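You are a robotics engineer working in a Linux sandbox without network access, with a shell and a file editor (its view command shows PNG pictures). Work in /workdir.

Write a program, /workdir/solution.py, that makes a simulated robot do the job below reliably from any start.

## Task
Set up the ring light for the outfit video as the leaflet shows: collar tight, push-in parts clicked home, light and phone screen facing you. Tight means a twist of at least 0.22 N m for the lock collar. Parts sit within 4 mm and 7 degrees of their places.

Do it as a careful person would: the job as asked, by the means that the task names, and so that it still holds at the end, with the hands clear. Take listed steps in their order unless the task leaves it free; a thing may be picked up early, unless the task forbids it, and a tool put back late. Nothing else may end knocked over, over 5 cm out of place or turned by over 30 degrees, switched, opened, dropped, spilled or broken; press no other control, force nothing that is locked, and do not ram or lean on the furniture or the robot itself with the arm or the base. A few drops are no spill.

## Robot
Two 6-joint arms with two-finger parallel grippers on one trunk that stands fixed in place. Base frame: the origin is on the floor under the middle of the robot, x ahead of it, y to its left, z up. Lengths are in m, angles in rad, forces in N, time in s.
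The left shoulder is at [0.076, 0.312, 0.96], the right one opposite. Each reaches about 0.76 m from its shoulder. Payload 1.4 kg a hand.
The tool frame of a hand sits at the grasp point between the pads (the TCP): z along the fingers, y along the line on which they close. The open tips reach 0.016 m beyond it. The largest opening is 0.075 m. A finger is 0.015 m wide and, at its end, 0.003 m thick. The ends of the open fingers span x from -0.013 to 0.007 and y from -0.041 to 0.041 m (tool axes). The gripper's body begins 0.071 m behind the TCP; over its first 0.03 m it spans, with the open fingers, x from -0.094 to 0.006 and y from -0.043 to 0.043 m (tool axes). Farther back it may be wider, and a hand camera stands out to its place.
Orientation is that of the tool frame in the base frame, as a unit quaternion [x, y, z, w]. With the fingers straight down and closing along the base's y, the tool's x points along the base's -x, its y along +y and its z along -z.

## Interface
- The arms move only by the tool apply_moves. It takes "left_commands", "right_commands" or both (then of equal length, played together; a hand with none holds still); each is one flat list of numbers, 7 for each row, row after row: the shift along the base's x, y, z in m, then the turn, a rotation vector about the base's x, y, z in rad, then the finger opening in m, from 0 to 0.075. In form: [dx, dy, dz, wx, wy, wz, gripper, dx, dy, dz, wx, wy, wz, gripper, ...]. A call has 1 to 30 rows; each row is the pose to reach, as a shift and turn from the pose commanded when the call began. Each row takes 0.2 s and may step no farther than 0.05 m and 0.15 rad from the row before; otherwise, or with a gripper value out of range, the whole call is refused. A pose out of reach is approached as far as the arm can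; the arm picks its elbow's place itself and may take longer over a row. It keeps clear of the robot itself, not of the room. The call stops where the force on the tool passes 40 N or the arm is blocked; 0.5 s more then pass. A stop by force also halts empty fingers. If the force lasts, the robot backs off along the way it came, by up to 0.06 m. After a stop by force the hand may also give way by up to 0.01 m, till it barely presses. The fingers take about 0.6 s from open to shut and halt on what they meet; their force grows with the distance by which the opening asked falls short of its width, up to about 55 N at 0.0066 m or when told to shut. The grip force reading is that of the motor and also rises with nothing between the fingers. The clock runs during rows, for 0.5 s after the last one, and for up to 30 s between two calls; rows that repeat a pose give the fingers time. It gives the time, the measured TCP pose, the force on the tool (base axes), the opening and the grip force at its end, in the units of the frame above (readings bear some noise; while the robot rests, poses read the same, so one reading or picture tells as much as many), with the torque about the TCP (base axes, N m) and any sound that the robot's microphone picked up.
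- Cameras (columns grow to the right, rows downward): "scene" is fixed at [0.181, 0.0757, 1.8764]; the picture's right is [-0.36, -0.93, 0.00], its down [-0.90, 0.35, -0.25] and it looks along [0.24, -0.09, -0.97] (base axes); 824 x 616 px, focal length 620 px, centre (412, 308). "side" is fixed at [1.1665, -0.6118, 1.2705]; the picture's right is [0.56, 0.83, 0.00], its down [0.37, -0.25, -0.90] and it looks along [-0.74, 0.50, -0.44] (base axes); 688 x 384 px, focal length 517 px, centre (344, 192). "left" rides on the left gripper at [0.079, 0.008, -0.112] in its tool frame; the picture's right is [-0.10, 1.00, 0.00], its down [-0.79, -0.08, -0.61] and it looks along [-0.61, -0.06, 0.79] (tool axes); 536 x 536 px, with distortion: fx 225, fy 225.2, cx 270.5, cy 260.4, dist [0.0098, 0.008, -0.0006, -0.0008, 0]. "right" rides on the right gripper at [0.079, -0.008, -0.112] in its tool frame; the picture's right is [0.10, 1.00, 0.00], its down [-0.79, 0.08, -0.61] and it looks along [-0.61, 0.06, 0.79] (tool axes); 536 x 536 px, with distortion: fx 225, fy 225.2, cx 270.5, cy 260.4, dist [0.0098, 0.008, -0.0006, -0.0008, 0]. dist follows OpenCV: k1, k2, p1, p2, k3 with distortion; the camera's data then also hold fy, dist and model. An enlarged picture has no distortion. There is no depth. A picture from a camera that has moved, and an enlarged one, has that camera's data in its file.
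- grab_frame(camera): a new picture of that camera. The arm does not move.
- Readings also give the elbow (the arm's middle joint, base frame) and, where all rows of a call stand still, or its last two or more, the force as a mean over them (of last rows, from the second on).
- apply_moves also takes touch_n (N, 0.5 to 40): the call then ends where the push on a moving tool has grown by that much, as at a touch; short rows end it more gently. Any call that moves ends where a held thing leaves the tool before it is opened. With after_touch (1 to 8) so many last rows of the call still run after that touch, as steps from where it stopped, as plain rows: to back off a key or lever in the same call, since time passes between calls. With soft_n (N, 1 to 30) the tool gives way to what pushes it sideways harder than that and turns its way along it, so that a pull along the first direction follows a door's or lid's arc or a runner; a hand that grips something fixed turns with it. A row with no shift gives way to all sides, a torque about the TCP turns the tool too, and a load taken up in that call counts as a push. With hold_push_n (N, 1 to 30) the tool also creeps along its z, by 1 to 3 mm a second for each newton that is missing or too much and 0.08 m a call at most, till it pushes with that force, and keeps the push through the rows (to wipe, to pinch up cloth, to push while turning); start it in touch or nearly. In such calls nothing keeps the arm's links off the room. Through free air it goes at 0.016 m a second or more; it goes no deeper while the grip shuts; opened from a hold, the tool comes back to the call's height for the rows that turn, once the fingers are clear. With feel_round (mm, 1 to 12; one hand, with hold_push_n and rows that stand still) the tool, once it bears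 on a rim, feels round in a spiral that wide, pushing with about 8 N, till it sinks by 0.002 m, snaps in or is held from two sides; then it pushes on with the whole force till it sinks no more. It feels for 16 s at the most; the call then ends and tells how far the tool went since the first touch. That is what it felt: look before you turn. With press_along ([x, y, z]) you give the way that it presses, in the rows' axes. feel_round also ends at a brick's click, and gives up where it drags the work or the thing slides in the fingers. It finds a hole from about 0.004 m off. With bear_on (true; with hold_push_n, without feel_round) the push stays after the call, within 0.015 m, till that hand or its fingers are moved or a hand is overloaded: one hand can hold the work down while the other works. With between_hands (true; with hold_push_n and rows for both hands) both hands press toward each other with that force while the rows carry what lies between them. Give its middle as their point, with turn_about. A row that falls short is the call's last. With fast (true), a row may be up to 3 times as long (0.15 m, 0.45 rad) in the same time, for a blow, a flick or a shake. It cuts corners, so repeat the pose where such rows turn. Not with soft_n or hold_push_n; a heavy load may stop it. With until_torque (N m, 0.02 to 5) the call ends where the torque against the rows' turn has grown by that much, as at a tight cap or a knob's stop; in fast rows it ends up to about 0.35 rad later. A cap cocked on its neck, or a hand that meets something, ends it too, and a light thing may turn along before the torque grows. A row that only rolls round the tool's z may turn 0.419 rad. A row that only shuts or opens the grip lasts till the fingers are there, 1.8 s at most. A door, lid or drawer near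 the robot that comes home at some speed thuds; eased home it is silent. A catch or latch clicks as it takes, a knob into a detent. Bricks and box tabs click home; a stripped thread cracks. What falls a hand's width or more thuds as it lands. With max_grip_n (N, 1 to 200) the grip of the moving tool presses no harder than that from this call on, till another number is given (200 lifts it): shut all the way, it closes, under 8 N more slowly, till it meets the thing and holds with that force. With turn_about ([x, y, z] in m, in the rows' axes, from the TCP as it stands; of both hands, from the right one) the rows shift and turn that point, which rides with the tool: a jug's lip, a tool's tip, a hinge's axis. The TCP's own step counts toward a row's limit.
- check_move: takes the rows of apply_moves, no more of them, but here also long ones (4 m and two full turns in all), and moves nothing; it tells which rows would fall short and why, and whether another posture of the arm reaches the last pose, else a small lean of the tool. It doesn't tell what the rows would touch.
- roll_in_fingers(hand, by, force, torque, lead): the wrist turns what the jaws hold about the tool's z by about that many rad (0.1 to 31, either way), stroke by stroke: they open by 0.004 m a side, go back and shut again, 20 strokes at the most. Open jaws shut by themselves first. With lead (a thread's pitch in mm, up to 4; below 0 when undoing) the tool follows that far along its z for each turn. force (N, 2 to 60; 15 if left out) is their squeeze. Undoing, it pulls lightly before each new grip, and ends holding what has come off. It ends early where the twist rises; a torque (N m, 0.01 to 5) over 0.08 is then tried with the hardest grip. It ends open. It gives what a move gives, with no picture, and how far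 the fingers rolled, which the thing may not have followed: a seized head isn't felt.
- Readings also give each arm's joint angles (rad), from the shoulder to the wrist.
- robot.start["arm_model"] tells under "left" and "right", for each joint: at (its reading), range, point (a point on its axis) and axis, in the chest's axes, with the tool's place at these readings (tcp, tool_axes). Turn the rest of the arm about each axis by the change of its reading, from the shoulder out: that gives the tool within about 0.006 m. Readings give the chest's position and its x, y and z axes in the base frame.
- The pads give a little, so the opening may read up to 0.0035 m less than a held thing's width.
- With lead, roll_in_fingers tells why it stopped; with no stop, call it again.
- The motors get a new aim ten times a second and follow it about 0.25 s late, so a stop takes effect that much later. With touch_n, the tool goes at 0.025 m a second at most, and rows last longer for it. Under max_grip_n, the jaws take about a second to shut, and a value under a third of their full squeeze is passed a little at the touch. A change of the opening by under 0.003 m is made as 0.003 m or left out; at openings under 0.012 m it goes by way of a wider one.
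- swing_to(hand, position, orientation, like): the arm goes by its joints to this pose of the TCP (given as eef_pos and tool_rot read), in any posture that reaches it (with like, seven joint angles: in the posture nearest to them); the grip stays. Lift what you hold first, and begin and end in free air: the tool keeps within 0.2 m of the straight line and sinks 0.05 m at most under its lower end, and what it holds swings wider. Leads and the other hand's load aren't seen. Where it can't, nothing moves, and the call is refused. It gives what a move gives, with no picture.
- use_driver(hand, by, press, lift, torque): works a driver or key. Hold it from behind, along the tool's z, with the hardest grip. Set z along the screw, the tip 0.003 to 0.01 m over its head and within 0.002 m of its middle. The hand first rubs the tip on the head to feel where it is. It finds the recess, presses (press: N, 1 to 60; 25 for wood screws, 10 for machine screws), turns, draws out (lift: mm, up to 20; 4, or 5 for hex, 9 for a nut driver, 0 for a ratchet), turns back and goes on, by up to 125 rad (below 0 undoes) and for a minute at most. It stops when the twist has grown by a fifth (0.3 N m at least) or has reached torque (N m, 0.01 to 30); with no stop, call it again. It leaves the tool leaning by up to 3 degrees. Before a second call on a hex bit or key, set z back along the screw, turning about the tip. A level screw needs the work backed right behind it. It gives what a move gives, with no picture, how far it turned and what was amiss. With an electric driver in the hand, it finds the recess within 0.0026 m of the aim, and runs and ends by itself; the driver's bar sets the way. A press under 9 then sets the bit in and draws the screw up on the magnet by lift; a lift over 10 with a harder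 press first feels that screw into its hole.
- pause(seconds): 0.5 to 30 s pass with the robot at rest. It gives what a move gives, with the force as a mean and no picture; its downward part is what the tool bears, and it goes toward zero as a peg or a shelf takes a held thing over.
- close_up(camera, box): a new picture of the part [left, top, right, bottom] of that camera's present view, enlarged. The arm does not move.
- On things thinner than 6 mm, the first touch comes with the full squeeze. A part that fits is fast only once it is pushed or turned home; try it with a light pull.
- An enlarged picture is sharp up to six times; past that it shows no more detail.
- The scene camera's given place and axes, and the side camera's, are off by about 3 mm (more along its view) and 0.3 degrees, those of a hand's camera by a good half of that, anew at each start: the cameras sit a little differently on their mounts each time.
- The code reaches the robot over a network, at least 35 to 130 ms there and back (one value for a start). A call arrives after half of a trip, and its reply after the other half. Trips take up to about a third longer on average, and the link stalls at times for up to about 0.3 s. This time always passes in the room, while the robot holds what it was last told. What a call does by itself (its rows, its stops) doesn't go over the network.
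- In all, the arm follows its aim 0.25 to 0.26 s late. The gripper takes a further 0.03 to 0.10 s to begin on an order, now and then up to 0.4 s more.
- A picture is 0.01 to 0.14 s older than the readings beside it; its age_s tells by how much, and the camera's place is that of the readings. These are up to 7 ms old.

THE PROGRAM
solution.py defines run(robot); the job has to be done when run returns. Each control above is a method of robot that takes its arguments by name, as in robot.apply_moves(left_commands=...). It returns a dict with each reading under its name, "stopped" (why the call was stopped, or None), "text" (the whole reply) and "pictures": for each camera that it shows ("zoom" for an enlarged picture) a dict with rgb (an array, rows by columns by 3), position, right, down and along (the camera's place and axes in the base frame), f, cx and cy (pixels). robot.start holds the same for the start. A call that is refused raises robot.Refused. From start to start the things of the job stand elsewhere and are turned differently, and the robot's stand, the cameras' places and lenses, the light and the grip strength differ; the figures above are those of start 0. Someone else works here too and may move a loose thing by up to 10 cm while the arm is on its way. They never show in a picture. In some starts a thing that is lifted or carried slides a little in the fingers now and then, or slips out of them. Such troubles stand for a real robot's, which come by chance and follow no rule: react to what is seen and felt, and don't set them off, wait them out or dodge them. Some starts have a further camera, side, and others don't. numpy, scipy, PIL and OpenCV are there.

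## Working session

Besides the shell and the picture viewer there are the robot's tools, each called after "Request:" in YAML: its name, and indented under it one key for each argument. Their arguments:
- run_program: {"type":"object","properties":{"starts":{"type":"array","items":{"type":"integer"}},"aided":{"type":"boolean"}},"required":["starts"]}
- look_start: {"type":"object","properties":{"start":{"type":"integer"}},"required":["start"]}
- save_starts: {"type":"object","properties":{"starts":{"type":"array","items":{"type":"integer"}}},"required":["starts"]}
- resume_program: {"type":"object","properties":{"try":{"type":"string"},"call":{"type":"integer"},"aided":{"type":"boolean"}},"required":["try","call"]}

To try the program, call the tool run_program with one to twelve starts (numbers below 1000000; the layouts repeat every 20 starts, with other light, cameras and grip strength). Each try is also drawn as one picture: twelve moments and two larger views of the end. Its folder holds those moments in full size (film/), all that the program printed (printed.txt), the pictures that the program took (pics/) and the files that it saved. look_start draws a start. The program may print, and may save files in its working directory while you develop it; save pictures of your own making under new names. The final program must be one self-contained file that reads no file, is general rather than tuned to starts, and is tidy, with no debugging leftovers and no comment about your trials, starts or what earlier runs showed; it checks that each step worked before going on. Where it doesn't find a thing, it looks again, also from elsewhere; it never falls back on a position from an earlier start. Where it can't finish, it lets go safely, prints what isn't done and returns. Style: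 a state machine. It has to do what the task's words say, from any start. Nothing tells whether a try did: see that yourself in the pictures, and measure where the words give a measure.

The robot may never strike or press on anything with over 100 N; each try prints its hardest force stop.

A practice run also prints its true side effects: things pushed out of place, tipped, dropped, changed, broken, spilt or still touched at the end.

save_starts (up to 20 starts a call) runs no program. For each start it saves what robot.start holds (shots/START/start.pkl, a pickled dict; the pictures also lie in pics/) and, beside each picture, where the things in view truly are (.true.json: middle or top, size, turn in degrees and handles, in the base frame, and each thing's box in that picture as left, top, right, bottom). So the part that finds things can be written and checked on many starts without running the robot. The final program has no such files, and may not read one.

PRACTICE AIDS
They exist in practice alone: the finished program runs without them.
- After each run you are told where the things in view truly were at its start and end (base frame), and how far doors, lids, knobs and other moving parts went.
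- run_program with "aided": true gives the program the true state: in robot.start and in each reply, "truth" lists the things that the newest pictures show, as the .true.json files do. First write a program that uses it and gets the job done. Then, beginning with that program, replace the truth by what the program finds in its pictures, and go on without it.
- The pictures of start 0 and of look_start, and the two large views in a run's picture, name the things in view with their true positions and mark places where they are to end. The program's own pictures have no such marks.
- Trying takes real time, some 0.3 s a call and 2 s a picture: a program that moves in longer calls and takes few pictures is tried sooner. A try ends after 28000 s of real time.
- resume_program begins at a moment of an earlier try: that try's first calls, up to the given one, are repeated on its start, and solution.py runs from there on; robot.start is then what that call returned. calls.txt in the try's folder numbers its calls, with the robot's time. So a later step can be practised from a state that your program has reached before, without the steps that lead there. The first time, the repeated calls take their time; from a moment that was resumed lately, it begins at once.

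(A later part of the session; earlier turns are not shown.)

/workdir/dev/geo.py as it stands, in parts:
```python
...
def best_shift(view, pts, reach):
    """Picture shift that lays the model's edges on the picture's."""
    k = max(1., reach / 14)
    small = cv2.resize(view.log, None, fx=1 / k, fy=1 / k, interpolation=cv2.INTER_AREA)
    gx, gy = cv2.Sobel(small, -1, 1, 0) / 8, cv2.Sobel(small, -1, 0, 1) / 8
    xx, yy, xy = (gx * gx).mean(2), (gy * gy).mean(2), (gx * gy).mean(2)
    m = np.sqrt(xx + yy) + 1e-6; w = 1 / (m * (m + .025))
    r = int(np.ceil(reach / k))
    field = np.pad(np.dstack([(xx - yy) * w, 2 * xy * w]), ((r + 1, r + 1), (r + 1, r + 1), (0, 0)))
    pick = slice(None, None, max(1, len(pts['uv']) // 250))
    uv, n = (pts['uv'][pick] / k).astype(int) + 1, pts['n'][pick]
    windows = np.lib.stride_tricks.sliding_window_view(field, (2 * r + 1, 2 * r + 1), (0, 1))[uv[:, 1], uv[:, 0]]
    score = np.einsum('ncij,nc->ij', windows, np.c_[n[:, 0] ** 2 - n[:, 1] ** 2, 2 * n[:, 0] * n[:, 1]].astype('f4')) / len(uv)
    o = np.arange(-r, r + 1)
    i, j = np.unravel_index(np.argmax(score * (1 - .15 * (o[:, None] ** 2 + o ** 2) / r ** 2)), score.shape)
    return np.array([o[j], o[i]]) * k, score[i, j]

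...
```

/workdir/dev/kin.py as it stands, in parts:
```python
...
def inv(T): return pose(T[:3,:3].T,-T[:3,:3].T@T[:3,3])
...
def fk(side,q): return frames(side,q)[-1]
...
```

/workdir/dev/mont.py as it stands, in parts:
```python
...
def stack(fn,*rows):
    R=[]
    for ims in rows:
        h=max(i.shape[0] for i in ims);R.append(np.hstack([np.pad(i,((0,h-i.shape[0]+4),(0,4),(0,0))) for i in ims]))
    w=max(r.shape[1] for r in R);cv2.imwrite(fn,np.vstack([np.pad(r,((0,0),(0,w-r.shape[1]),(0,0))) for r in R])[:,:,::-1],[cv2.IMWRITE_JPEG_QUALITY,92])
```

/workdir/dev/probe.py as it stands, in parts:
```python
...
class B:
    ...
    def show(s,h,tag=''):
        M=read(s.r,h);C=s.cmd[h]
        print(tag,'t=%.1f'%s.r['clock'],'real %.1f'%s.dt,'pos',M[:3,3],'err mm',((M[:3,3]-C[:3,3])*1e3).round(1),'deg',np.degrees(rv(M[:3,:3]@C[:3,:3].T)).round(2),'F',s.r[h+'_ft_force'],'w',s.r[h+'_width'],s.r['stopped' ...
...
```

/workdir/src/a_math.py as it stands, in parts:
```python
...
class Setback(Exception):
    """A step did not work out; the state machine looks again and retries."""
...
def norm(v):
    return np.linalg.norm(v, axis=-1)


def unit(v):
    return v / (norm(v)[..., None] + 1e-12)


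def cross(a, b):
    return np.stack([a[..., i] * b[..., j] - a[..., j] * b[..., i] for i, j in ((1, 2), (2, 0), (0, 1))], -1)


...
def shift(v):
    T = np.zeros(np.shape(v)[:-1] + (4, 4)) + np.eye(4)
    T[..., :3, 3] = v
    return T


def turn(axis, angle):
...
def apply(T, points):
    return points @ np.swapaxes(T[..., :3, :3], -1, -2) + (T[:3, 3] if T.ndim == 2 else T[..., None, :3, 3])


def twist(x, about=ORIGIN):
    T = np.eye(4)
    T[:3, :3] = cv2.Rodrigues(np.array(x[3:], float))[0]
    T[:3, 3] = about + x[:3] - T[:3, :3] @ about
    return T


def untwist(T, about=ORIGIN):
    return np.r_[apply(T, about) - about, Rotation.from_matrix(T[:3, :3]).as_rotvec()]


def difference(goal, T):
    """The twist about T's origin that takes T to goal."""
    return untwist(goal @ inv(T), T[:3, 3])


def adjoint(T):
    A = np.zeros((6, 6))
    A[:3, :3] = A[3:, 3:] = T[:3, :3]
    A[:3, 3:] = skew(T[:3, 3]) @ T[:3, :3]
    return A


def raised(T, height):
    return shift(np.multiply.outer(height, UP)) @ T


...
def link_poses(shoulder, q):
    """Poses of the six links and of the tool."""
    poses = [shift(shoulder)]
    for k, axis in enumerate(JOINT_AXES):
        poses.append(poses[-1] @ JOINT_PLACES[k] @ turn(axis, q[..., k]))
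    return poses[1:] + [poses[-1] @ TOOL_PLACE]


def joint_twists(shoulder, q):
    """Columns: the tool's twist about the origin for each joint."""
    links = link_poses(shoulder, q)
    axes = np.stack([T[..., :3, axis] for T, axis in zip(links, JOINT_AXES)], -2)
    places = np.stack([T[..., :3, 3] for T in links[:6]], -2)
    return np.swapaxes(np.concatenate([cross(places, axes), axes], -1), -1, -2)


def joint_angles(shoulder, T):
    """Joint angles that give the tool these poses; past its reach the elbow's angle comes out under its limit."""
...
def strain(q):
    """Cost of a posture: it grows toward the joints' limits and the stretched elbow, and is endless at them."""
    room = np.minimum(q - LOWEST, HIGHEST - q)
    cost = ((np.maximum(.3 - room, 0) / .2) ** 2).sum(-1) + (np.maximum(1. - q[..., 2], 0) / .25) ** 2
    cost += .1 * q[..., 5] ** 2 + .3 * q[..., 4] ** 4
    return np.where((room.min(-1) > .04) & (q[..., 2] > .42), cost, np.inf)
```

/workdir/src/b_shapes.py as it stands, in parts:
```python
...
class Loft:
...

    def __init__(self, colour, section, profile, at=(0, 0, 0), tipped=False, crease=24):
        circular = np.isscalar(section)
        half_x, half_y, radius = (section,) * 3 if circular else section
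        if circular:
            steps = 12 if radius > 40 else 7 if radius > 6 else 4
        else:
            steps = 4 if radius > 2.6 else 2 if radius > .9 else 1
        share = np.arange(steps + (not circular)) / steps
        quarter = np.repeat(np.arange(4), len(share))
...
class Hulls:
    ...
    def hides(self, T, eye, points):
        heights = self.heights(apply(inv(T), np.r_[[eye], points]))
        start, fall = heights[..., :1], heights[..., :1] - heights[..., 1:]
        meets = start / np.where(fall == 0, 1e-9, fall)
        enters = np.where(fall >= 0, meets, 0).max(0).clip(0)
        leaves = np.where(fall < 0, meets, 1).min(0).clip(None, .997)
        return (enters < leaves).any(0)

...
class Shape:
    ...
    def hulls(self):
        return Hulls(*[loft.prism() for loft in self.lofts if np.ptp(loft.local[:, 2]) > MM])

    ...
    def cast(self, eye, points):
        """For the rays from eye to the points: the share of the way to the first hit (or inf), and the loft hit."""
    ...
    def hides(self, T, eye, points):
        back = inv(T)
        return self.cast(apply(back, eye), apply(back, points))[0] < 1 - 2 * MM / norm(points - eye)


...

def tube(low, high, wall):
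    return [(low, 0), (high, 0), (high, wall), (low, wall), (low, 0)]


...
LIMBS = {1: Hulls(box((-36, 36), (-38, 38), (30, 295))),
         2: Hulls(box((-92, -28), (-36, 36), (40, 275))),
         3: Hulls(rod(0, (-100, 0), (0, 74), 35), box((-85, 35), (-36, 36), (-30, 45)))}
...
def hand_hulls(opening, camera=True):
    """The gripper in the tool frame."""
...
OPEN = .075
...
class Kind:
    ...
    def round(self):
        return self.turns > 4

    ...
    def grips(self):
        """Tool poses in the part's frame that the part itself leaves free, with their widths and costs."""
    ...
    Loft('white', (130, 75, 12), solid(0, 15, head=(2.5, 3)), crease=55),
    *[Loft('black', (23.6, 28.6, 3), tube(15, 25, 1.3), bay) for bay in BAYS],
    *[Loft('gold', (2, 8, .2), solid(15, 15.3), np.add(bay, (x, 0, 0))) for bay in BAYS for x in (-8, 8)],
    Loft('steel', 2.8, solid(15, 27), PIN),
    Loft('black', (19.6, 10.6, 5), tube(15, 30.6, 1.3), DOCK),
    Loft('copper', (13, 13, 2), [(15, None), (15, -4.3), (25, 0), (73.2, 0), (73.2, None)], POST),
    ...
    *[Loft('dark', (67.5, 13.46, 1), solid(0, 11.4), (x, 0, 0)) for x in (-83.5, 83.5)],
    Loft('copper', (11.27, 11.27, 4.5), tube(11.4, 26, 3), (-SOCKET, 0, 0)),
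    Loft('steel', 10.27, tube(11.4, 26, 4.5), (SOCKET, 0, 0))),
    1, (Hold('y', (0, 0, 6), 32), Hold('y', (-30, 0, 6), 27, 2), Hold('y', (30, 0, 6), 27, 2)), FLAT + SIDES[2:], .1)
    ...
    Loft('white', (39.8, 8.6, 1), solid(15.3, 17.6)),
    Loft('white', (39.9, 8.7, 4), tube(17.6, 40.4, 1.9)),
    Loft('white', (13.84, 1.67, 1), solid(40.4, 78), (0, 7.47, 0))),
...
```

```bash
cd /workdir; python - <<'E'
import re
p='src/b_shapes.py';s=open(p).read()
s=s.replace("tipped=False, crease=24)","tipped=False, crease=52)")
s=s.replace('''def tube(low, high, wall):
    return [(low, 0), (high, 0), (high, wall), (low, wall), (low, 0)]''','''def tube(low, high, wall, lead=0):
    """Profile of a wall, with a lead-in at its upper inner edge."""
    rim = [(high, wall - lead), (high - 2, wall)] if lead else [(high, wall)]
    return [(low, 0), (high, 0), *rim, (low, wall), (low, 0)]''')
s=re.sub(r",\s*crease=5[05]\)",")",s)
s=s.replace("tube(15, 25, 1.3)","tube(15, 25, 2.9, 1.8)").replace("tube(15, 30.6, 1.3)","tube(15, 30.6, 2.9, 1.8)").replace("tube(11.4, 26, 3)","tube(11.4, 26, 4.7, 1.8)").replace("tube(11.4, 26, 4.5)","tube(11.4, 26, 6, 1.8)").replace("tube(17.6, 40.4, 1.9)","tube(17.6, 40.4, 3.6, 1.9)")
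open(p,'w').write(s)
E
cat > src/c_world.py <<'E'
# ---------------------------------------------------------------------------------------------------------------------
# What is known: one Kalman filter over the arms' errors, the cameras' mounts and the things' poses

class Filter:
    def __init__(self):
        self.cov = np.zeros((0, 0))
        self.members = []

    def join(self, member, spread):
        start = len(self.cov)
        self.cov = np.pad(self.cov, (0, len(spread)))
        self.members.append(member)
        member.slot = slice(start, len(self.cov))
        self.renew(member.slot, spread)

    def renew(self, slot, spread, keep=0.):
        self.cov[slot] *= keep
        self.cov[:, slot] *= keep
        self.cov[slot, slot] += np.diag(np.square(spread)) * (1 - keep ** 2)

    def rows(self, node, other, about):
        """How the state moves node against other, as a twist about a point."""
        rows = np.zeros((6, len(self.cov)))
        for frame, sign in ((node, 1), (other, -1)):
            while frame:
                rows[:, frame.slot] += sign * frame.twists()
                frame = frame.parent
        return adjoint(shift(-about)) @ rows

    def spread(self, node, other, about):
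        rows = self.rows(node, other, about)
        return rows @ self.cov @ rows.T

    def learn(self, node, other, T, about, weight, pull=0.):
        """Take in that node was measured at T, given other's present pose, with this information on its twist."""
        before = other.pose() if other else np.eye(4)
        total = np.zeros(len(self.cov))
        for _ in range(3):
            moved = (other.pose() if other else np.eye(4)) @ inv(before)
            centre, back = apply(moved, about), np.kron(np.eye(2), moved[:3, :3].T)
            rows = back @ self.rows(node, other, centre)
            miss = back @ untwist(moved @ T @ inv(node.pose()), centre) + rows @ total
            gain = self.cov @ rows.T @ np.linalg.inv(np.eye(6) + weight @ rows @ self.cov @ rows.T)
            step = gain @ (pull + weight @ miss) - total
            total += step
            for member in self.members:
                member.correct(step[member.slot])
        self.cov -= gain @ weight @ rows @ self.cov
        self.cov = (self.cov + self.cov.T) / 2


class Frame:
    """A pose that is carried by a parent (None: the room) and estimated."""

    def __init__(self, state, parent, local, spread):
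        self.state, self.parent, self.local = state, parent, local
        state.join(self, spread)

    def pose(self):
        return self.parent.pose() @ self.local if self.parent else self.local

    def twists(self):
        return adjoint(self.pose())

    def correct(self, step):
        self.local = self.local @ twist(step)

    def hang_on(self, parent):
        """Let another frame carry it from now on."""
        T = self.pose()
        change = np.eye(len(self.state.cov))
        change[self.slot] = adjoint(inv(T)) @ self.state.rows(self, parent, ORIGIN)
        self.state.cov = change @ self.state.cov @ change.T
        self.parent, self.local = parent, inv(parent.pose()) @ T if parent else T


class Thing(Frame):
    def __init__(self, state, name, kind):
        super().__init__(state, None, np.eye(4), np.zeros(6))
        self.name, self.kind, self.shape = name, kind, kind.shape
        self.known = False

    def middle(self):
        return apply(self.pose(), self.shape.middle)

    def carrier(self):
        """The arm that holds it or what it sits on, if any."""
        frame = self.parent
        while isinstance(frame, Thing):
            frame = frame.parent
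        return frame

    def loosen(self, mm, degrees, axes=None, about=None):
        """Allow that it has moved by about so much, along and about these axes (the room's if none are given)."""
        frame = np.eye(4) if axes is None else axes.copy()
        frame[:3, 3] = self.middle() if about is None else about
        A = adjoint(inv(self.pose()) @ frame) * np.r_[np.ones(3) * mm * MM, np.ones(3) * np.radians(degrees)]
        self.state.cov[self.slot, self.slot] += A @ A.T

    def put(self, T, mm, degrees, parent=None):
        """Forget where it was and take it to be at T."""
        self.parent, self.local, self.known = parent, inv(parent.pose()) @ T if parent else T, True
        self.state.renew(self.slot, np.zeros(6))
        self.loosen(mm, degrees)

    def tie(self, other, T, mm, degrees, axes=None, about=None):
        """Take in that it lies at T, as far as these spreads go (inf: no word on that direction)."""
        A = np.kron(np.eye(2), np.eye(3) if axes is None else axes[:3, :3])
        A = A / np.r_[np.ones(3) * mm * MM, np.ones(3) * np.radians(degrees)]
        self.state.learn(self, other, T, self.middle() if about is None else about, A @ A.T)


# ---------------------------------------------------------------------------------------------------------------------
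# Pictures: fitting a model's edges

class View:
    """A picture with its camera's pose."""

    def __init__(self, picture, camera):
        self.rgb, self.camera, self.T = picture['rgb'], camera, camera.pose()
        self.f, self.centre = float(picture['f']), np.array([picture['cx'], picture['cy']], float)
        self.size = np.array(self.rgb.shape[1::-1])
        self.soft = cv2.GaussianBlur(self.rgb.astype('f4'), (0, 0), .9) + 25
        self.fields = {}

    def project(self, points):
        local = apply(inv(self.T), points)
        depth = np.maximum(local[..., 2], 1e-3)
        return local[..., :2] / depth[..., None] * self.f + self.centre, depth

    def rays(self, pixels):
        flat = (np.asarray(pixels, float) - self.centre) / self.f
        return np.insert(flat, 2, 1, -1) @ self.T[:3, :3].T

    def sample(self, pixels):
        pixels = (pixels - .5).astype('f4')
        return cv2.remap(self.soft, pixels[..., 0], pixels[..., 1], cv2.INTER_LINEAR, borderMode=cv2.BORDER_REPLICATE)

    def directions(self, shrink):
        """Edge directions as doubled angles, in a picture shrunk by this factor."""
        if shrink not in self.fields:
            small = cv2.resize(np.log(self.soft), None, fx=1 / shrink, fy=1 / shrink, interpolation=cv2.INTER_AREA)
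            gx, gy = cv2.Sobel(small, -1, 1, 0) / 8, cv2.Sobel(small, -1, 0, 1) / 8
            xx, yy, xy = (gx * gx).mean(2), (gy * gy).mean(2), (gx * gy).mean(2)
            strength = np.sqrt(xx + yy) + 1e-6
            self.fields[shrink] = np.dstack([xx - yy, 2 * xy]) / (strength * (strength + .025))[..., None]
        return self.fields[shrink]


class Outline:
    """Points on the edges of a shape that a view shows."""

    def __init__(self, view, shape, T, screens=(), most=400):
        self.view = view
        eye = apply(inv(T), view.T[:3, 3])
        left, right = (shape.normals @ eye > shape.offsets)[shape.sides.T]
        pixels, depth = view.project(apply(T, shape.vertices))
        a, b = shape.edges.T
        shown = ((left != right) | (left & shape.sharp)) & (depth[a] > .02) & (depth[b] > .02)
        shown &= (np.maximum(pixels[a], pixels[b]) > 0).all(1) & (np.minimum(pixels[a], pixels[b]) < view.size).all(1)
        a, b, left = a[shown], b[shown], left[shown]
        lengths = np.minimum(norm(pixels[b] - pixels[a]), 900)
        ends = np.cumsum(lengths)
        self.step = max(3., lengths.sum() / (most * 1.7))
        marks = np.arange(self.step / 2, lengths.sum(), self.step)
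        k = np.searchsorted(ends, marks).clip(None, len(ends) - 1)
        share = ((ends[k] - marks) / lengths[k])[:, None]
        points = shape.vertices[a[k]] * share + shape.vertices[b[k]] * (1 - share)
        placed = apply(T, points)
        at, depth = view.project(placed)
        keep = np.flatnonzero(((at > 4) & (at < view.size - 4)).all(1))
        keep = keep[shape.cast(eye, points[keep])[0] > 1 - .4 * MM / norm(points[keep] - eye)]
        self.unscreened = len(keep)
        for screen, place in screens:
            if len(keep):
                keep = keep[~screen.hides(place, view.T[:3, 3], placed[keep])]
        k = k[keep]
        along = unit(pixels[b[k]] - pixels[a[k]]) * np.where(left[k], 1, -1)[:, None]
        self.points, self.pixels, self.normals = points[keep], at[keep], np.c_[-along[:, 1], along[:, 0]]
        self.count = len(keep)
        self.scale = view.f * MM / depth[keep].mean() if len(keep) else 1.

    def offsets(self, T, about):
        """How far the points lie along their normals with the shape at T, and how a twist changes that."""
        view, placed = self.view, apply(T, self.points)
        local = apply(inv(view.T), placed)
        depth = local[:, 2:].clip(1e-3)
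        flat = local[:, :2] / depth
        slope = (np.c_[self.normals, -(self.normals * flat).sum(1)] * view.f / depth) @ view.T[:3, :3].T
        return ((flat * view.f + view.centre - self.pixels) * self.normals).sum(1), np.c_[slope, cross(placed - about, slope)]

    def search(self, reach):
        """Find the picture's four best edges of the right direction along each normal."""
        steps = np.arange(-reach - 2, reach + 3.)
        line = self.pixels[:, None] + self.normals[:, None] * steps[:, None]
        lanes = [self.view.sample(line + self.normals[:, None, ::-1] * [side, -side]) for side in (-2, 0, 2)]
        mean = sum(lanes) / 3
        across = np.sqrt(((mean[:, 2:] - mean[:, :-2]) ** 2).mean(2)) / 2
        along = np.sqrt(((lanes[2] - lanes[0]) ** 2).mean(2))[:, 2:-2] / 4
        before, here, after = across[:, :-2], across[:, 1:-1], across[:, 2:]
        halo = cv2.dilate(across, np.ones((1, 9), 'u1'))[:, 1:-1]
        power = (here - 1.5 * along - .15 * halo - .3).clip(0) * (here > before) * (here >= after) / mean[:, 2:-2].mean(2)
        places = steps[2:-2] + (.5 * (after - before) / np.maximum(2 * here - before - after, 1e-6)).clip(-1, 1)
        best = np.argsort(-power, 1)[:, :4]
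        self.places, self.powers = np.take_along_axis(places, best, 1), np.take_along_axis(power / (power + .02), best, 1)

    def match(self, offsets, blur):
        """The way to the edge that each point belongs to, and how sure that is."""
        ways = self.places - offsets[:, None]
        weights = self.powers * np.exp(-.5 * (ways / blur) ** 2)
        total = weights.sum(1)
        return (weights * ways).sum(1) / (total + 1e-9), total / (total + .2)

    def slide(self, reach):
        """The shift in the picture that lays the points best on its edges, and how well."""
        shrink = int(np.clip(round(reach / 16), 1, max(1, np.ptp(self.pixels, axis=0).max() // 25)))
        n = int(np.ceil(reach / shrink))
        field = np.pad(self.view.directions(shrink), ((n + 1, n + 1), (n + 1, n + 1), (0, 0)))
        stride = max(1, self.count * n * n // 100000)
        (u, v), (x, y) = (self.pixels[::stride] / shrink + 1).astype(int).T, self.normals[::stride].T
        windows = np.lib.stride_tricks.sliding_window_view(field, (2 * n + 1, 2 * n + 1), (0, 1))[v, u]
        score = np.einsum('ncij,nc->ij', windows, np.c_[x * x - y * y, 2 * x * y].astype('f4')) / len(x)
        moves = np.arange(-n, n + 1)
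        score *= 1 - .15 * (moves[:, None] ** 2 + moves ** 2) / n ** 2
        i, j = np.unravel_index(score.argmax(), score.shape)
        return np.array([moves[j], moves[i]]) * shrink, score[i, j]


@dataclass
class Fit:
    T: np.ndarray
    about: np.ndarray
    outline: Outline
    sure: np.ndarray
    weight: np.ndarray
    pull: np.ndarray
    surprise: float

    @property
    def quality(self):
        return self.sure.mean()

    @property
    def merit(self):
        return self.quality - .004 * self.surprise


FEW_POINTS = 25


def refine(view, shape, start, expected, cov, screens, blur):
    """Draw the shape from start onto the picture's edges, held by what was expected of it."""
    T, about = start, apply(expected, shape.middle)
    prior = np.linalg.inv(cov + 1e-12 * np.eye(6))
    while True:
        outline = Outline(view, shape, T, screens)
        if outline.count < FEW_POINTS:
            return None
        finest = max(1., .25 * outline.scale)
        last = blur <= finest
        blur = max(blur, finest)
        outline.search(int(2.5 * blur) + 2)
        trust = min(outline.step / 40, 30 / outline.count)
        for stage in np.repeat(np.maximum(blur * np.array([1, .75, .5]), finest), 2):
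            offsets, slopes = outline.offsets(T, about)
            ways, sure = outline.match(offsets, stage)
            weighted = slopes.T * sure * trust / stage ** 2
            away = untwist(T @ inv(expected), about)
            step = np.linalg.solve(weighted @ slopes + prior, weighted @ ways - prior @ away)
            T = twist(step, about) @ T
        if last:
            return Fit(T, about, outline, sure, weighted @ slopes, weighted @ (ways - slopes @ step), away @ prior @ away)
        blur /= 2.2


def fit_shape(view, shape, T, cov, screens=()):
    """The best fit of a shape that is expected at T, with this covariance of its twist about its middle."""
    about = apply(T, shape.middle)
    outline = Outline(view, shape, T, screens)
    if outline.count < FEW_POINTS:
        return None
    slopes = outline.offsets(T, about)[1]
    moments = slopes.T @ slopes / outline.count
    doubt = np.sqrt(2 * np.trace(moments @ cov))
    fits = [refine(view, shape, T, T, cov, screens, min(doubt, 5))]
    if doubt > 3:
        moves = np.linalg.lstsq(outline.normals, slopes, rcond=1e-3)[0]
        gain = cov @ moves.T @ np.linalg.inv(moves @ cov @ moves.T + np.eye(2))
        values, vectors = np.linalg.eigh(cov - gain @ moves @ cov)
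        root = vectors * np.sqrt(values.clip(0))
        values, vectors = np.linalg.eigh(root.T @ moments @ root)
        ways = [root @ vectors[:, k] for k in (-1, -2) if values[k] > 3.5 ** 2]
        starts = []
        for shares in itertools.product((0, -1.3, 1.3), repeat=len(ways)):
            guess = twist(sum((share * way for share, way in zip(shares, ways)), np.zeros(6)), about) @ T
            trial = Outline(view, shape, guess, screens, 200)
            if trial.count >= FEW_POINTS:
                move, score = trial.slide(min(2.5 * doubt + 2, 220))
                starts.append((score, twist(gain @ move, about) @ guess))
        blur = np.clip(np.sqrt(values.clip(0).sum()), 2, 7)
        fits += [refine(view, shape, guess, T, cov, screens, blur) for _, guess in sorted(starts, key=lambda s: -s[0])[:2]]
    return max(filter(None, fits), key=lambda fit: fit.merit, default=None)
E
cat > src/d_arm.py <<'E'
# ---------------------------------------------------------------------------------------------------------------------
# One arm: its readings, its true pose, and rows that allow for its soft, sticky joints

GRAVITY = 9.81
LINK_MASSES = ((1, (0, 0, .13), 1.2), (2, (-.05, 0, .12), 1.), (3, (.03, 0, .06), .45), (4, (0, 0, .02), .35),
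               (5, (0, 0, .03), .6))
WOBBLE = np.array([1.2, 1.2, 1.5, 2., 2., 2.]) * MM
ERROR_SPREAD = np.r_[WOBBLE, [.015] * 3, [.055] * 3, .0015, [.001] * 3, [.002] * 2, [.0015] * 3]
BACKLASH = .004
NO_WRENCH = np.zeros(6)


def camera_pose(picture):
    left, _, right = np.linalg.svd(np.c_[picture['right'], picture['down'], picture['along']])
    T = shift(np.array(picture['position'], float))
    T[:3, :3] = left @ right
    return T


def wrench(force, at, torque=ORIGIN):
    """A force at a point, and a torque, as one wrench about the origin."""
    return np.r_[force, cross(np.asarray(at), np.asarray(force)) + torque]


class Arm:
    parent = None

    def __init__(self, world, side):
        start = world.robot.start
        self.world, self.side, self.sign = world, side, 1 if side == 'left' else -1
        self.shoulder = np.array(start['chest position']) + [.06, .3 * self.sign, 0]
        self.errors = np.zeros(len(ERROR_SPREAD))
        self.errors[12] = -.002
        self.play, self.drag = np.zeros(6), np.zeros(6)
        self.held, self.weight = None, 0.
        self.q = None
        self.read(start)
        self.aim, self.opening = self.q.copy(), OPEN
        world.state.join(self, ERROR_SPREAD)
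        picture = start['pictures'][side]
        self.mount = inv(self.tool(self.q)) @ camera_pose(picture)
        self.camera = Frame(world.state, self, self.mount, [.0017] * 3 + [.003] * 3)
        self.camera.name, self.camera.picture = side, picture
        self.home = np.array([.75 * self.sign, -.25, 1.5, 1.4, 0, 0])

    def tool(self, q):
        return link_poses(self.shoulder, q)[-1]

    def read(self, reply):
        a = reply[self.side + '_joint angles']
        self.note_angles(np.array([a[0], a[1], a[3], a[4], a[5] - PI / 2, a[6]]) * [-self.sign, 1, 1, 1, -self.sign, -self.sign])
        self.width = reply[self.side + '_width']

    def read_camera(self, picture):
        """A picture's pose tells the joint angles at its own time, and more finely."""
        miss = untwist(camera_pose(picture) @ inv(self.tool(self.q) @ self.mount))
        twists = joint_twists(self.shoulder, self.q)
        self.note_angles(self.q + np.linalg.solve(twists.T @ twists + 1e-4 * np.eye(6), twists.T @ miss))

    def note_angles(self, q):
        if self.q is not None:
            self.play = np.clip(self.play + (q - self.q) / BACKLASH, -1, 1)
        self.q, self.known = q, {}
        self.effects = self.error_effects(q, self.play)

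    def error_effects(self, q, play):
        """How wobble, offsets, backlash and sag take the joints from their readings."""
        links = link_poses(self.shoulder, q)
        reaches = [(k, mass, apply(links[k], np.array(centre))) for k, centre, mass in LINK_MASSES]
        loads = [GRAVITY * sum(mass * cross(links[j][:3, 1], at - links[j][:3, 3]) @ -UP for k, mass, at in reaches if k >= j)
                 for j in (1, 2, 3)]
        return np.c_[np.eye(6), np.eye(6), np.diag(play), np.eye(6)[:, 1:4] * loads]

    def angles(self):
        return self.q + self.effects @ self.errors

    def links(self):
        if 'links' not in self.known:
            self.known['links'] = link_poses(self.shoulder, self.angles())
        return self.known['links']

    def pose(self):
        return self.links()[-1]

    def twists(self):
        if 'twists' not in self.known:
            self.known['twists'] = joint_twists(self.shoulder, self.angles()) @ self.effects
        return self.known['twists']

    def correct(self, step):
        self.errors, self.known = self.errors + step, {}

    def solve(self, T):
        """The readings at which the tool truly has these poses."""
        return joint_angles(self.shoulder, T) - self.effects @ self.errors

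    def true_links(self, q):
        return link_poses(self.shoulder, q + self.effects @ self.errors)

    def body(self, links, opening):
        """Its convex pieces with their poses."""
        return [(hand_hulls(opening), links[-1])] + [(hulls, links[k]) for k, hulls in LIMBS.items()]

    def give(self, q, push):
        """How far the joints' springs yield under the load and a wrench that the tool exerts."""
        if self.held:
            centre = apply(self.tool(q) @ self.held.local, self.held.kind.shape.middle * [1, 1, .5])
            push = push + wrench(self.weight * UP, centre)
        return push @ joint_twists(self.shoulder, q) / STIFFNESS

    def send(self, aims, openings, **options):
        """Command joint aims, row after row. Returns why the robot stopped, if it did."""
        todo = list(zip(aims, openings))
        while todo:
            origin = self.tool(self.aim)
            rows, sent, last = [], [self.aim], np.zeros(6)
            while todo and len(rows) < 30 and norm(last[3:]) < 2:
                row = difference(self.tool(todo[0][0]), origin)
                if norm(row[:3] - last[:3]) > .049 or norm(row[3:] - last[3:]) > .147:
                    todo.insert(0, ((todo[0][0] + sent[-1]) / 2, todo[0][1]))
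                    continue
                aim, self.opening = todo.pop(0)
                rows.append([*row, self.opening])
                sent.append(aim)
                last = row
            stopped = self.world.move(**{self.side + '_commands': np.ravel(rows).tolist()}, **options)
            self.aim = self.q.copy() if stopped else sent[-1]
            if stopped:
                self.drag = np.zeros(6)
                return stopped
        return None

    def follow(self, path, opening=None, pushes=None, free=True, **options):
        """Take the joint readings through a path. Where it is not free, the hand touches something at its end."""
        start = self.q
        aims, anchor, play = [], start.copy(), self.play
        for before, q, push in zip([start, *path], path, [NO_WRENCH] * len(path) if pushes is None else pushes):
            moving = abs(q - anchor) > .0008
            self.drag = np.where(moving, np.sign(q - anchor), self.drag)
            anchor = np.where(moving, q, anchor)
            play = np.clip(play + (q - before) / BACKLASH, -1, 1)
            aims.append(q + DEAD_BAND * self.drag + self.give(q, push))
        stopped = self.send(aims, [self.opening if opening is None else opening] * len(aims), **options)
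        self.play = np.where(abs(path - start).max(0) > 4 * BACKLASH, play, self.play)
        self.note_angles(self.q)
        keep = np.exp(-abs(self.q - start).max() / .2)
        self.errors[:6] *= keep
        self.world.state.renew(slice(self.slot.start, self.slot.start + 6), WOBBLE, keep)
        if free and not stopped and (abs(path[-1] - self.q) < 2 * DEAD_BAND + .01).all():
            self.aim = self.q + DEAD_BAND * self.drag + self.give(self.q, NO_WRENCH)
        return stopped

    def paced(self, path, pace):
        """Rows along a path of joint angles, easing in and out; pace is the longest step of the tool."""
        tools = self.tool(path)
        steps = np.maximum(norm(np.diff(tools[:, :3, 3], axis=0)), norm(np.diff(tools[:, :3, :3], axis=0)).max(1) / 3)
        marks = np.r_[0, np.cumsum(steps + 1e-9)]
        count = int(np.ceil(marks[-1] / pace)) + 2
        speeds = np.minimum(np.arange(1, count + 1), np.arange(count, 0, -1) - .3).clip(None, 2.)
        return np.stack([np.interp(np.cumsum(speeds) / speeds.sum() * marks[-1], marks, q) for q in path.T], 1)

    def straight(self, T, start=None, count=9):
        """Joint readings along the straight way of the tool to T."""
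        start = self.pose() if start is None else start
        way = difference(T, start)
        path = self.solve(np.array([twist(way * share, start[:3, 3]) @ start for share in np.linspace(0, 1, count)]))
        if (path[:, 2] < .25).any() or (np.minimum(path - LOWEST, HIGHEST - path) < -.03).any():
            raise Setback(f'the {self.side} arm cannot reach there')
        return path.clip(LOWEST, HIGHEST)

    def line(self, T, pace=.012, **options):
        return self.follow(self.paced(self.straight(T), pace), **options)

    def settle(self, T, within=.0008, tries=3):
        """Bring the tool to T, close to where it is, more exactly than one move does."""
        for _ in range(tries):
            miss = difference(T, self.pose())
            if norm(miss[:3]) < within and norm(miss[3:]) < 12 * within:
                break
            self.follow(self.straight(T, count=3)[1:])

    def work_fingers(self, opening, **options):
        """Open or shut with the joints' springs slack."""
        self.drag = np.zeros(6)
        return self.send([self.q + self.give(self.q, NO_WRENCH)] * 3, [self.opening, opening, opening], **options)
E
```

```text
(no output)
```

```bash
cd /workdir; cat > src/e_scene.py <<'E'
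# ---------------------------------------------------------------------------------------------------------------------
# The work place: looking at it, and keeping clear of it

SHARPEST_ZOOM = 6
FINEST_SCALE = 4.
GOOD_FIT = .42


class World:
    def __init__(self, robot):
        self.robot, self.state = robot, Filter()
        self.left, self.right = self.arms = Arm(self, 'left'), Arm(self, 'right')
        picture = robot.start['pictures']['scene']
        self.scene = Frame(self.state, None, camera_pose(picture), [.003, .003, .005] + [.005] * 3)
        self.scene.name, self.scene.picture = 'scene', picture
        self.things = []
        self.board = self.add('board', BOARD)
        self.fixtures = [STAND.cloud + robot.start['chest position']]
        self.random = np.random.default_rng(0)
        self.heard = ''

    def add(self, name, kind):
        self.things.append(Thing(self.state, name, kind))
        return self.things[-1]

    def other(self, arm):
        return self.right if arm is self.left else self.left

    def move(self, **order):
        reply = self.robot.apply_moves(**order)
        for arm in self.arms:
            arm.read(reply)
        self.heard += str(reply.get('sound') or '')
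        return reply['stopped']

    def picture(self, camera, points, margin=.01):
        """An enlarged picture that takes in these points, or None if they lie outside the camera's view."""
        whole = camera.picture
        size = np.array(whole['rgb'].shape[1::-1])
        local = apply(inv(camera.pose()), points)
        depth = local[:, 2].clip(.03)
        pixels = local[:, :2] / depth[:, None] * whole['f'] + [whole['cx'], whole['cy']]
        rim = margin * whole['f'] / depth.mean()
        low, high = (pixels.min(0) - rim).clip(0, size), (pixels.max(0) + rim).clip(0, size)
        if (high - low).min() < 2 * rim:
            return None
        zoom = max(1, min(SHARPEST_ZOOM, FINEST_SCALE / MM * depth.mean() / whole['f'], *(size / (high - low))))
        corner = ((low + high - size / zoom) / 2).clip(0, size - size / zoom)
        area = np.r_[corner, corner + size / zoom].round().astype(int).tolist()
        picture = self.robot.close_up(camera=camera.name, box=area)['pictures']['zoom']
        if camera.parent:
            camera.parent.read_camera(picture)
        return View(picture, camera)

    def screens(self, camera, thing):
        """What may hide the thing from the camera."""
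        eye = camera.pose()[:3, 3]
        way = thing.middle() - eye
        found = [(hand_hulls(arm.width, False), arm.pose()) for arm in self.arms if arm.camera is camera]
        found += [piece for arm in self.arms if arm.camera is not camera for piece in arm.body(arm.links(), arm.width)]
        for other in self.things:
            if other.known and other is not thing:
                toward = other.middle() - eye
                spans = np.arcsin(np.minimum([other.shape.radius / norm(toward), thing.shape.radius / norm(way)], 1))
                if unit(toward) @ unit(way) > np.cos(spans.sum()) or spans.max() > 1.5:
                    found.append((other.shape, other.pose()))
        return found

    def shown(self, view, thing):
        """How many edge points of the thing the view should show."""
        view.T = view.camera.pose()
        return Outline(view, thing.shape, thing.pose(), self.screens(view.camera, thing)).count

    def fit(self, view, thing):
        view.T = view.camera.pose()
        cov = self.state.spread(thing, view.camera, thing.middle())
        return fit_shape(view, thing.shape, thing.pose(), cov, self.screens(view.camera, thing))

    def sight(self, view, thing, good=GOOD_FIT):
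        """Fit the thing in the view and learn from it. Returns the fit, or None if it is not there."""
        fit = self.fit(view, thing)
        if not fit or fit.merit < good:
            return None
        self.state.learn(thing, view.camera, fit.T, fit.about, fit.weight, fit.pull)
        return fit

    def corners(self, thing):
        return apply(thing.pose(), thing.shape.hulls.corners)

    def doubt(self, thing, other, at=None):
        """The largest standard deviation of a point's place against another frame."""
        cov = self.state.spread(thing, other, thing.middle() if at is None else at)
        return np.sqrt(np.linalg.eigvalsh(cov[:3, :3])[-1])

    def look(self, camera, *things, focus=None):
        """One picture of the things (or of the focus points); returns those that were seen."""
        points = np.concatenate([self.corners(thing) for thing in things]) if focus is None else focus
        view = self.picture(camera, points, .006 + 2 * max(self.doubt(thing, camera) for thing in things))
        return [thing for thing in things if view and self.sight(view, thing)]

    def floor(self, points, margin=.003):
        """Height of the board or table under the points."""
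        T = self.board.pose()
        local = apply(inv(T), points)
        on_board = (abs(local[..., :2]) < BOARD.shape.high[:2] + margin).all(-1)
        return points[..., 2] - local[..., 2] - BOARD_HEIGHT * ~on_board

    def obstacles(self, arm=None, without=()):
        """Points on all that the arm has to keep clear of."""
        clouds = [apply(thing.pose(), thing.shape.cloud) for thing in self.things
                  if thing.known and thing not in without and not (arm and thing.carrier() is arm)]
        if arm:
            other = self.other(arm)
            clouds += [apply(T, hulls.cloud) for hulls, T in other.body(other.links(), OPEN)]
        return np.concatenate(clouds + self.fixtures).astype('f4')

    def gap(self, pieces, cloud, enough=.02):
        """Clearance of convex pieces from the cloud and from the floor."""
        corners = np.concatenate([apply(T, hulls.corners) for hulls, T in pieces])
        return min((corners[:, 2] - self.floor(corners)).min(), *(hulls.gap(T, cloud, enough) for hulls, T in pieces))

    def arm_gap(self, arm, q, cloud, opening=None, enough=.02):
        links = arm.true_links(q)
        pieces = arm.body(links, max(arm.opening, arm.width) if opening is None else opening)
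        pieces += [(thing.shape.hulls, links[-1] @ inv(arm.pose()) @ thing.pose())
                   for thing in self.things if thing.carrier() is arm]
        return self.gap(pieces, cloud, enough)

    def route(self, arm, goal, opening):
        """A way through joint space that keeps clear of everything."""
        cloud, start = self.obstacles(arm), arm.q
        ends = [self.arm_gap(arm, q, cloud, opening) for q in (start, goal)]

        def span(a, b):
            return abs(a - b) @ [.5, .5, .4, .25, .17, .12]

        def dense(vias):
            stops = [start, *vias, goal]
            legs = [np.linspace(a, b, int(span(a, b) / .03) + 2)[1:] for a, b in zip(stops, stops[1:])]
            return np.concatenate([[start], *legs])

        def clear(path):
            tips = arm.tool(path)[:, :3, 3]
            needed = np.minimum(ends[0] + .2 * norm(tips - tips[0]), ends[1] + .2 * norm(tips - tips[-1])).clip(None, .022)
            return all(self.arm_gap(arm, path[k], cloud, opening) > needed[k] - .004 for k in self.random.permutation(len(path)))

        def escapes(q):
            lifts = arm.solve(raised(arm.true_links(q)[-1], np.array([.05, .1, .16])))
            tucked = [q + share * (arm.home - q) * [0, 1, 1, 1, 0, 0] for share in (.3, .6, 1)]
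            leaned = [q + [0, -angle, angle / 2, 0, 0, 0] for angle in (.3, .6)]
            return [[via] for via in [*lifts, *tucked, *leaned] if np.isfinite(strain(via))] + [[]]

        ways = [a + b for a in escapes(start) for b in escapes(goal)]
        ways.sort(key=lambda vias: len(dense(vias)))
        strays = (start + goal + arm.home) / 3 + self.random.normal(size=(150, 6)) * .45
        ways += [[*self.pick(escapes(start)), via, *self.pick(escapes(goal))] for via in strays[np.isfinite(strain(strays))]]
        for vias in ways:
            path = dense(vias)
            if clear(path):
                return path
        raise Setback(f'the {arm.side} arm finds no clear way')

    def pick(self, choices):
        return choices[self.random.integers(len(choices))]

    def travel(self, arm, goal, opening=None, pace=.036):
        """Move an arm to joint readings through free air."""
        widest = max(arm.opening, arm.width, opening or 0)
        stopped = arm.follow(arm.paced(self.route(arm, goal, widest), pace), opening)
        if stopped:
            raise Setback(f'the {arm.side} arm was stopped: {stopped}')

    def park(self, arm):
        if abs(arm.q - arm.home).max() > .1:
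            self.travel(arm, arm.home)

    def vantage(self, arm, point, distance, liking=None):
        """Joint readings from which the arm's camera has a clear view of the point."""
        bearing, dip, lean, far = (grid.ravel() for grid in np.meshgrid(
            np.radians(np.arange(-180, 180, 15)), np.radians([20, 32, 45, 58, 70]), [.1, .35], distance * np.array([1, 1.3, 1.7])))
        ways = np.c_[np.cos(bearing) * np.cos(dip), np.sin(bearing) * np.cos(dip), -np.sin(dip)]
        tools = shift(point - ways * far[:, None]) @ turn(2, bearing) @ turn(1, PI / 2 + dip + lean) @ shift(-arm.mount[:3, 3])
        q = arm.solve(tools)
        costs = .3 * strain(q) + 2 * (far / distance - 1) + .1 * abs(q - arm.q).sum(1) + (liking(ways, q) if liking else 0)
        cloud, other = self.obstacles(arm), self.other(arm)
        screens = [(thing.shape, thing.pose()) for thing in self.things if thing.known] + other.body(other.links(), other.width)
        for k in np.argsort(costs)[:np.isfinite(costs).sum()]:
            eye, near = point - ways[k] * far[k], [point - ways[k] * .035]
            if self.arm_gap(arm, q[k], cloud, enough=.04) > .035 and not any(s.hides(T, eye, np.array(near))[0] for s, T in screens):
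                return q[k]
        return None
E
cat > src/f_plan.py <<'E'
# ---------------------------------------------------------------------------------------------------------------------
# Choosing grips

STAND_OFF = .055
LIFT = .035
RELAY_COST = 6.


def backed(tool, distance):
    return tool @ shift(-distance * UP)


def jaw_room(width):
    return min(width + .018, OPEN)


def upright(up):
    """A rotation that turns this direction of a part upward."""
    up = np.array(up, float)
    side = unit(np.cross(up, UP)) if abs(up[2]) < .999 else np.array([1., 0, 0])
    return twist(np.r_[ORIGIN, side * np.arccos(np.clip(up[2], -1, 1))])


def resting(world, shape, T):
    """The poses T, raised or lowered onto the floor."""
    corners = apply(T, shape.vertices)
    return raised(T, world.floor(corners.mean(-2), 0) - corners[..., 2].min(-1))


def free_places(world, thing, ups, yaws, count, keep_out=None):
    """Poses at a few roomy spots within easy reach where the thing can lie flat."""
    cloud = world.obstacles(without=[thing])
    if keep_out is not None:
        cloud = np.r_[cloud, keep_out]
    low = cloud[cloud[:, 2] > world.floor(cloud) + .003][::3, :2]
    x, y = np.meshgrid(np.arange(-430, 431, 20), np.arange(-140, 141, 20))
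    spots = apply(world.board.pose(), np.c_[x.ravel(), y.ravel(), 0 * x.ravel()] * MM)
    room = np.array([norm(low - spot[:2]).min() for spot in spots]).clip(None, thing.shape.radius + .05)
    reach = np.min([norm(spots[:, :2] - arm.shoulder[:2]) for arm in world.arms], 0)
    scores = room - .4 * abs(reach - .41) - .05 * norm(spots - thing.middle())
    turns = np.array([turn(2, yaw) @ upright(up) @ shift(-thing.shape.middle) for up in ups for yaw in yaws])
    found = []
    for _ in range(4 * count):
        spot = spots[scores.argmax()]
        scores[norm(spots - spot) < .06] = -np.inf
        poses = [T for T in resting(world, thing.shape, shift(spot) @ turns)
                 if thing.shape.hulls.gap(raised(T, .004), cloud[cloud[:, 2] > world.floor(cloud) + .003], .02) > .012
                 and np.ptp(world.floor(apply(T, thing.shape.hulls.corners), -.008)) < .004]
        if poses:
            found.append(poses)
        if len(found) == count:
            break
    return np.array([T for poses in found for T in poses]).reshape(-1, 4, 4)


@dataclass
class Leg:
    """One pick and place: the arm, its tool's pose in the thing's frame, and where the thing goes."""
    arm: Arm
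    grip: np.ndarray
    width: float
    goal: int
    stopover: np.ndarray = None


class Planner:
    """Finds the cheapest chain of grips that takes a thing to one of the goal poses; clearances are checked lazily."""

    def __init__(self, world, thing, goals, rise, goal_costs=0., arms=None):
        self.world, self.thing, self.arms = world, thing, arms or world.arms
        self.grips, self.widths, self.grip_costs = thing.kind.grips
        self.clouds = {arm: world.obstacles(without=[thing]) for arm in self.arms}
        self.goals = len(goals)
        self.poses, self.rises = [self.facing(thing.pose()), *goals], [LIFT] + [rise] * len(goals)
        self.costs = np.array([self.reach(T, height) for T, height in zip(self.poses, self.rises)])
        self.costs[1:] += np.reshape(goal_costs, (-1, 1))
        self.checked = set()

    def facing(self, T):
        """A round thing's pose, spun so that one closing axis of its grips is level and square to the nearer arm."""
        if not self.thing.kind.round:
            return T
        arm = min(self.arms, key=lambda a: norm(a.shoulder - T[:3, 3]))
        toward = UP if abs(T[2, 2]) < .97 else T[:3, 3] - arm.shoulder
        return T @ turn(2, np.arctan2(toward @ T[:3, 1], toward @ T[:3, 0]))

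    def reach(self, T, rise):
        """Cost of each arm's grips on the thing at T, by reach and height over the floor."""
        tools = T @ self.grips
        costs = np.full((len(self.arms), len(tools)), np.inf, 'f4')
        useful = np.flatnonzero(tools[:, 2, 2] < .2)
        lowest = (tools[useful, 2, :3] @ hand_hulls(.04).corners.T).min(1) + tools[useful, 2, 3]
        useful = useful[lowest > self.world.floor(T[:3, 3]) - BOARD_HEIGHT * (T is self.poses[0])]
        for row, arm in zip(costs, self.arms):
            cost = strain(arm.solve(tools[useful]))
            k = useful[np.isfinite(cost)]
            nearby = np.maximum(strain(arm.solve(backed(tools[k], STAND_OFF))), strain(arm.solve(raised(tools[k], rise))))
            row[k] = cost[np.isfinite(cost)] + .3 * nearby + self.grip_costs[k] / 2
        return costs.ravel()

    def check(self, place, choice):
        """Add the cost of poor clearance to a grip at a place."""
        if (place, choice) in self.checked:
            return
        self.checked.add((place, choice))
        arm, k = self.arms[choice // len(self.grips)], choice % len(self.grips)
        tool, rise = self.poses[place] @ self.grips[k], self.rises[place]
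        gap = .02
        for T in (tool, backed(tool, STAND_OFF / 2), backed(tool, STAND_OFF), raised(tool, rise / 2), raised(tool, rise)):
            pieces = arm.body(arm.true_links(arm.solve(T)), jaw_room(self.widths[k]))
            gap = min(gap, self.world.gap(pieces, self.clouds[arm], .012))
            if gap < .001:
                break
        self.costs[place, choice] += np.inf if gap < .001 else .008 / gap - .008 / .012 * (gap < .012)

    def add_stopovers(self, poses):
        self.poses += list(poses)
        self.rises += [LIFT] * len(poses)
        self.costs = np.concatenate([self.costs] + [[self.reach(T, LIFT)] for T in poses])

    def cheapest(self, relays):
        """The cheapest chain by present costs, as (from, grip, to) legs."""
        goals, stops = self.costs[1:1 + self.goals], self.costs[1 + self.goals:]
        onward, offers = [goals.min(0)], [None]
        for _ in range(relays):
            offers.append((stops + onward[-1]).min(1, keepdims=True) + RELAY_COST)
            onward.append(np.minimum(onward[0], (stops + offers[-1]).min(0)))
        chain, place = [], 0
        for depth in range(relays, -1, -1):
            choice = (self.costs[place] + onward[depth]).argmin()
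            if not np.isfinite(self.costs[place, choice] + onward[depth][choice]):
                return []
            if onward[depth][choice] == onward[0][choice]:
                return chain + [(place, choice, 1 + goals[:, choice].argmin())]
            chain.append((place, choice, 1 + self.goals + (stops[:, choice] + offers[depth][:, 0]).argmin()))
            place = chain[-1][2]

    def price(self, chain):
        return sum(self.costs[a, k] + self.costs[b, k] + RELAY_COST for a, k, b in chain) - RELAY_COST if chain else np.inf

    def search(self, relays, rounds):
        best = []
        for n in range(rounds):
            chain = self.cheapest(relays)
            if self.price(best) <= self.price(chain) + .1 + .004 * n:
                break
            for a, choice, b in chain:
                self.check(a, choice)
                self.check(b, choice)
            best = min(best, chain, key=self.price)
        return best

    def plan(self, stopovers):
        """The first leg of the best chain; stopovers gives the poses where the thing may be set down on its way."""
        chain = self.search(0, 1500)
        if self.price(chain) > RELAY_COST + 6:
            poses = stopovers()
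            if len(poses):
                for choice in np.flatnonzero(np.isfinite(self.costs[0])):
                    self.check(0, choice)
                self.add_stopovers(poses)
                chain = min(chain, self.search(2, 400), key=self.price)
        self.chain = chain
        if not chain:
            raise Setback(f'no grip reaches the {self.thing.name}')
        _, choice, place = chain[0]
        arm, k = self.arms[choice // len(self.grips)], choice % len(self.grips)
        spun = inv(self.thing.pose()) @ self.poses[0]
        return Leg(arm, spun @ self.grips[k], self.widths[k], place - 1, self.poses[place] @ inv(spun) if len(chain) > 1 else None)
E
cat > dev/build.py <<'E'
"""join src/*.py -> dev/sol.py ; with an argument also write solution.py (final, or a dev stub that calls dev/<name>.py)"""
import glob,sys,shutil,time,os
t='\n\n'.join(open(f).read() for f in sorted(glob.glob('/workdir/src/*.py')))
open('/workdir/dev/sol.py','w').write(t)
if len(sys.argv)>1:
    if sys.argv[1]=='final': open('/workdir/solution.py','w').write(t)
    else:
        strip=lambda s:''.join(l for l in s.splitlines(True) if not l.startswith(('from sol import','from aid import')))
        open('/workdir/solution.py','w').write(t+'\n\n'+strip(open('/workdir/dev/aid.py').read())+'\n\n'+strip(open(f'/workdir/dev/{sys.argv[1]}.py').read()))
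E
cd dev; python build.py; cat > t1.py <<'E'
import time,pickle
from sol import *
import kin
for n in 'BASE BATTERY REMOTE KNOB COLLAR MICROPHONE WINDSHIELD CROSSBAR CRADLE RING PHONE'.split():
    k=globals()[n];t=time.time();g=k.grips;print(n,len(g[0]),len(k.shape.cloud),k.shape.hulls.planes.shape,'%.1fs'%(time.time()-t))
print(hand_hulls(.04).planes.shape,len(hand_hulls(OPEN).cloud),len(BOARD.shape.cloud),len(STAND.cloud))
q=np.array([.3,.4,1.4,.8,-.5,1.]);sh=np.array([.06,.3,.96]);T=link_poses(sh,q)[-1];print(abs(T-kin.fk('left',q)).max(),joint_angles(sh,T))
E
OMP_NUM_THREADS=1 python t1.py
```

```text
BASE 130 3265 (10, 9, 4) 0.1s
BATTERY 864 490 (10, 1, 4) 0.1s
REMOTE 864 311 (10, 1, 4) 0.1s
KNOB 1512 154 (10, 1, 4) 0.1s
COLLAR 1512 212 (10, 1, 4) 0.1s
MICROPHONE 2592 348 (10, 3, 4) 0.2s
WINDSHIELD 1296 462 (10, 1, 4) 0.1s
CROSSBAR 300 790 (10, 5, 4) 0.1s
CRADLE 308 704 (10, 4, 4) 0.1s
RING 116 2991 (10, 4, 4) 0.1s
PHONE 527 1315 (10, 1, 4) 0.1s
(10, 11, 4) 588 19274 4601
2.220446049250313e-16 [ 0.3  0.4  1.4  0.8 -0.5  1. ]
```

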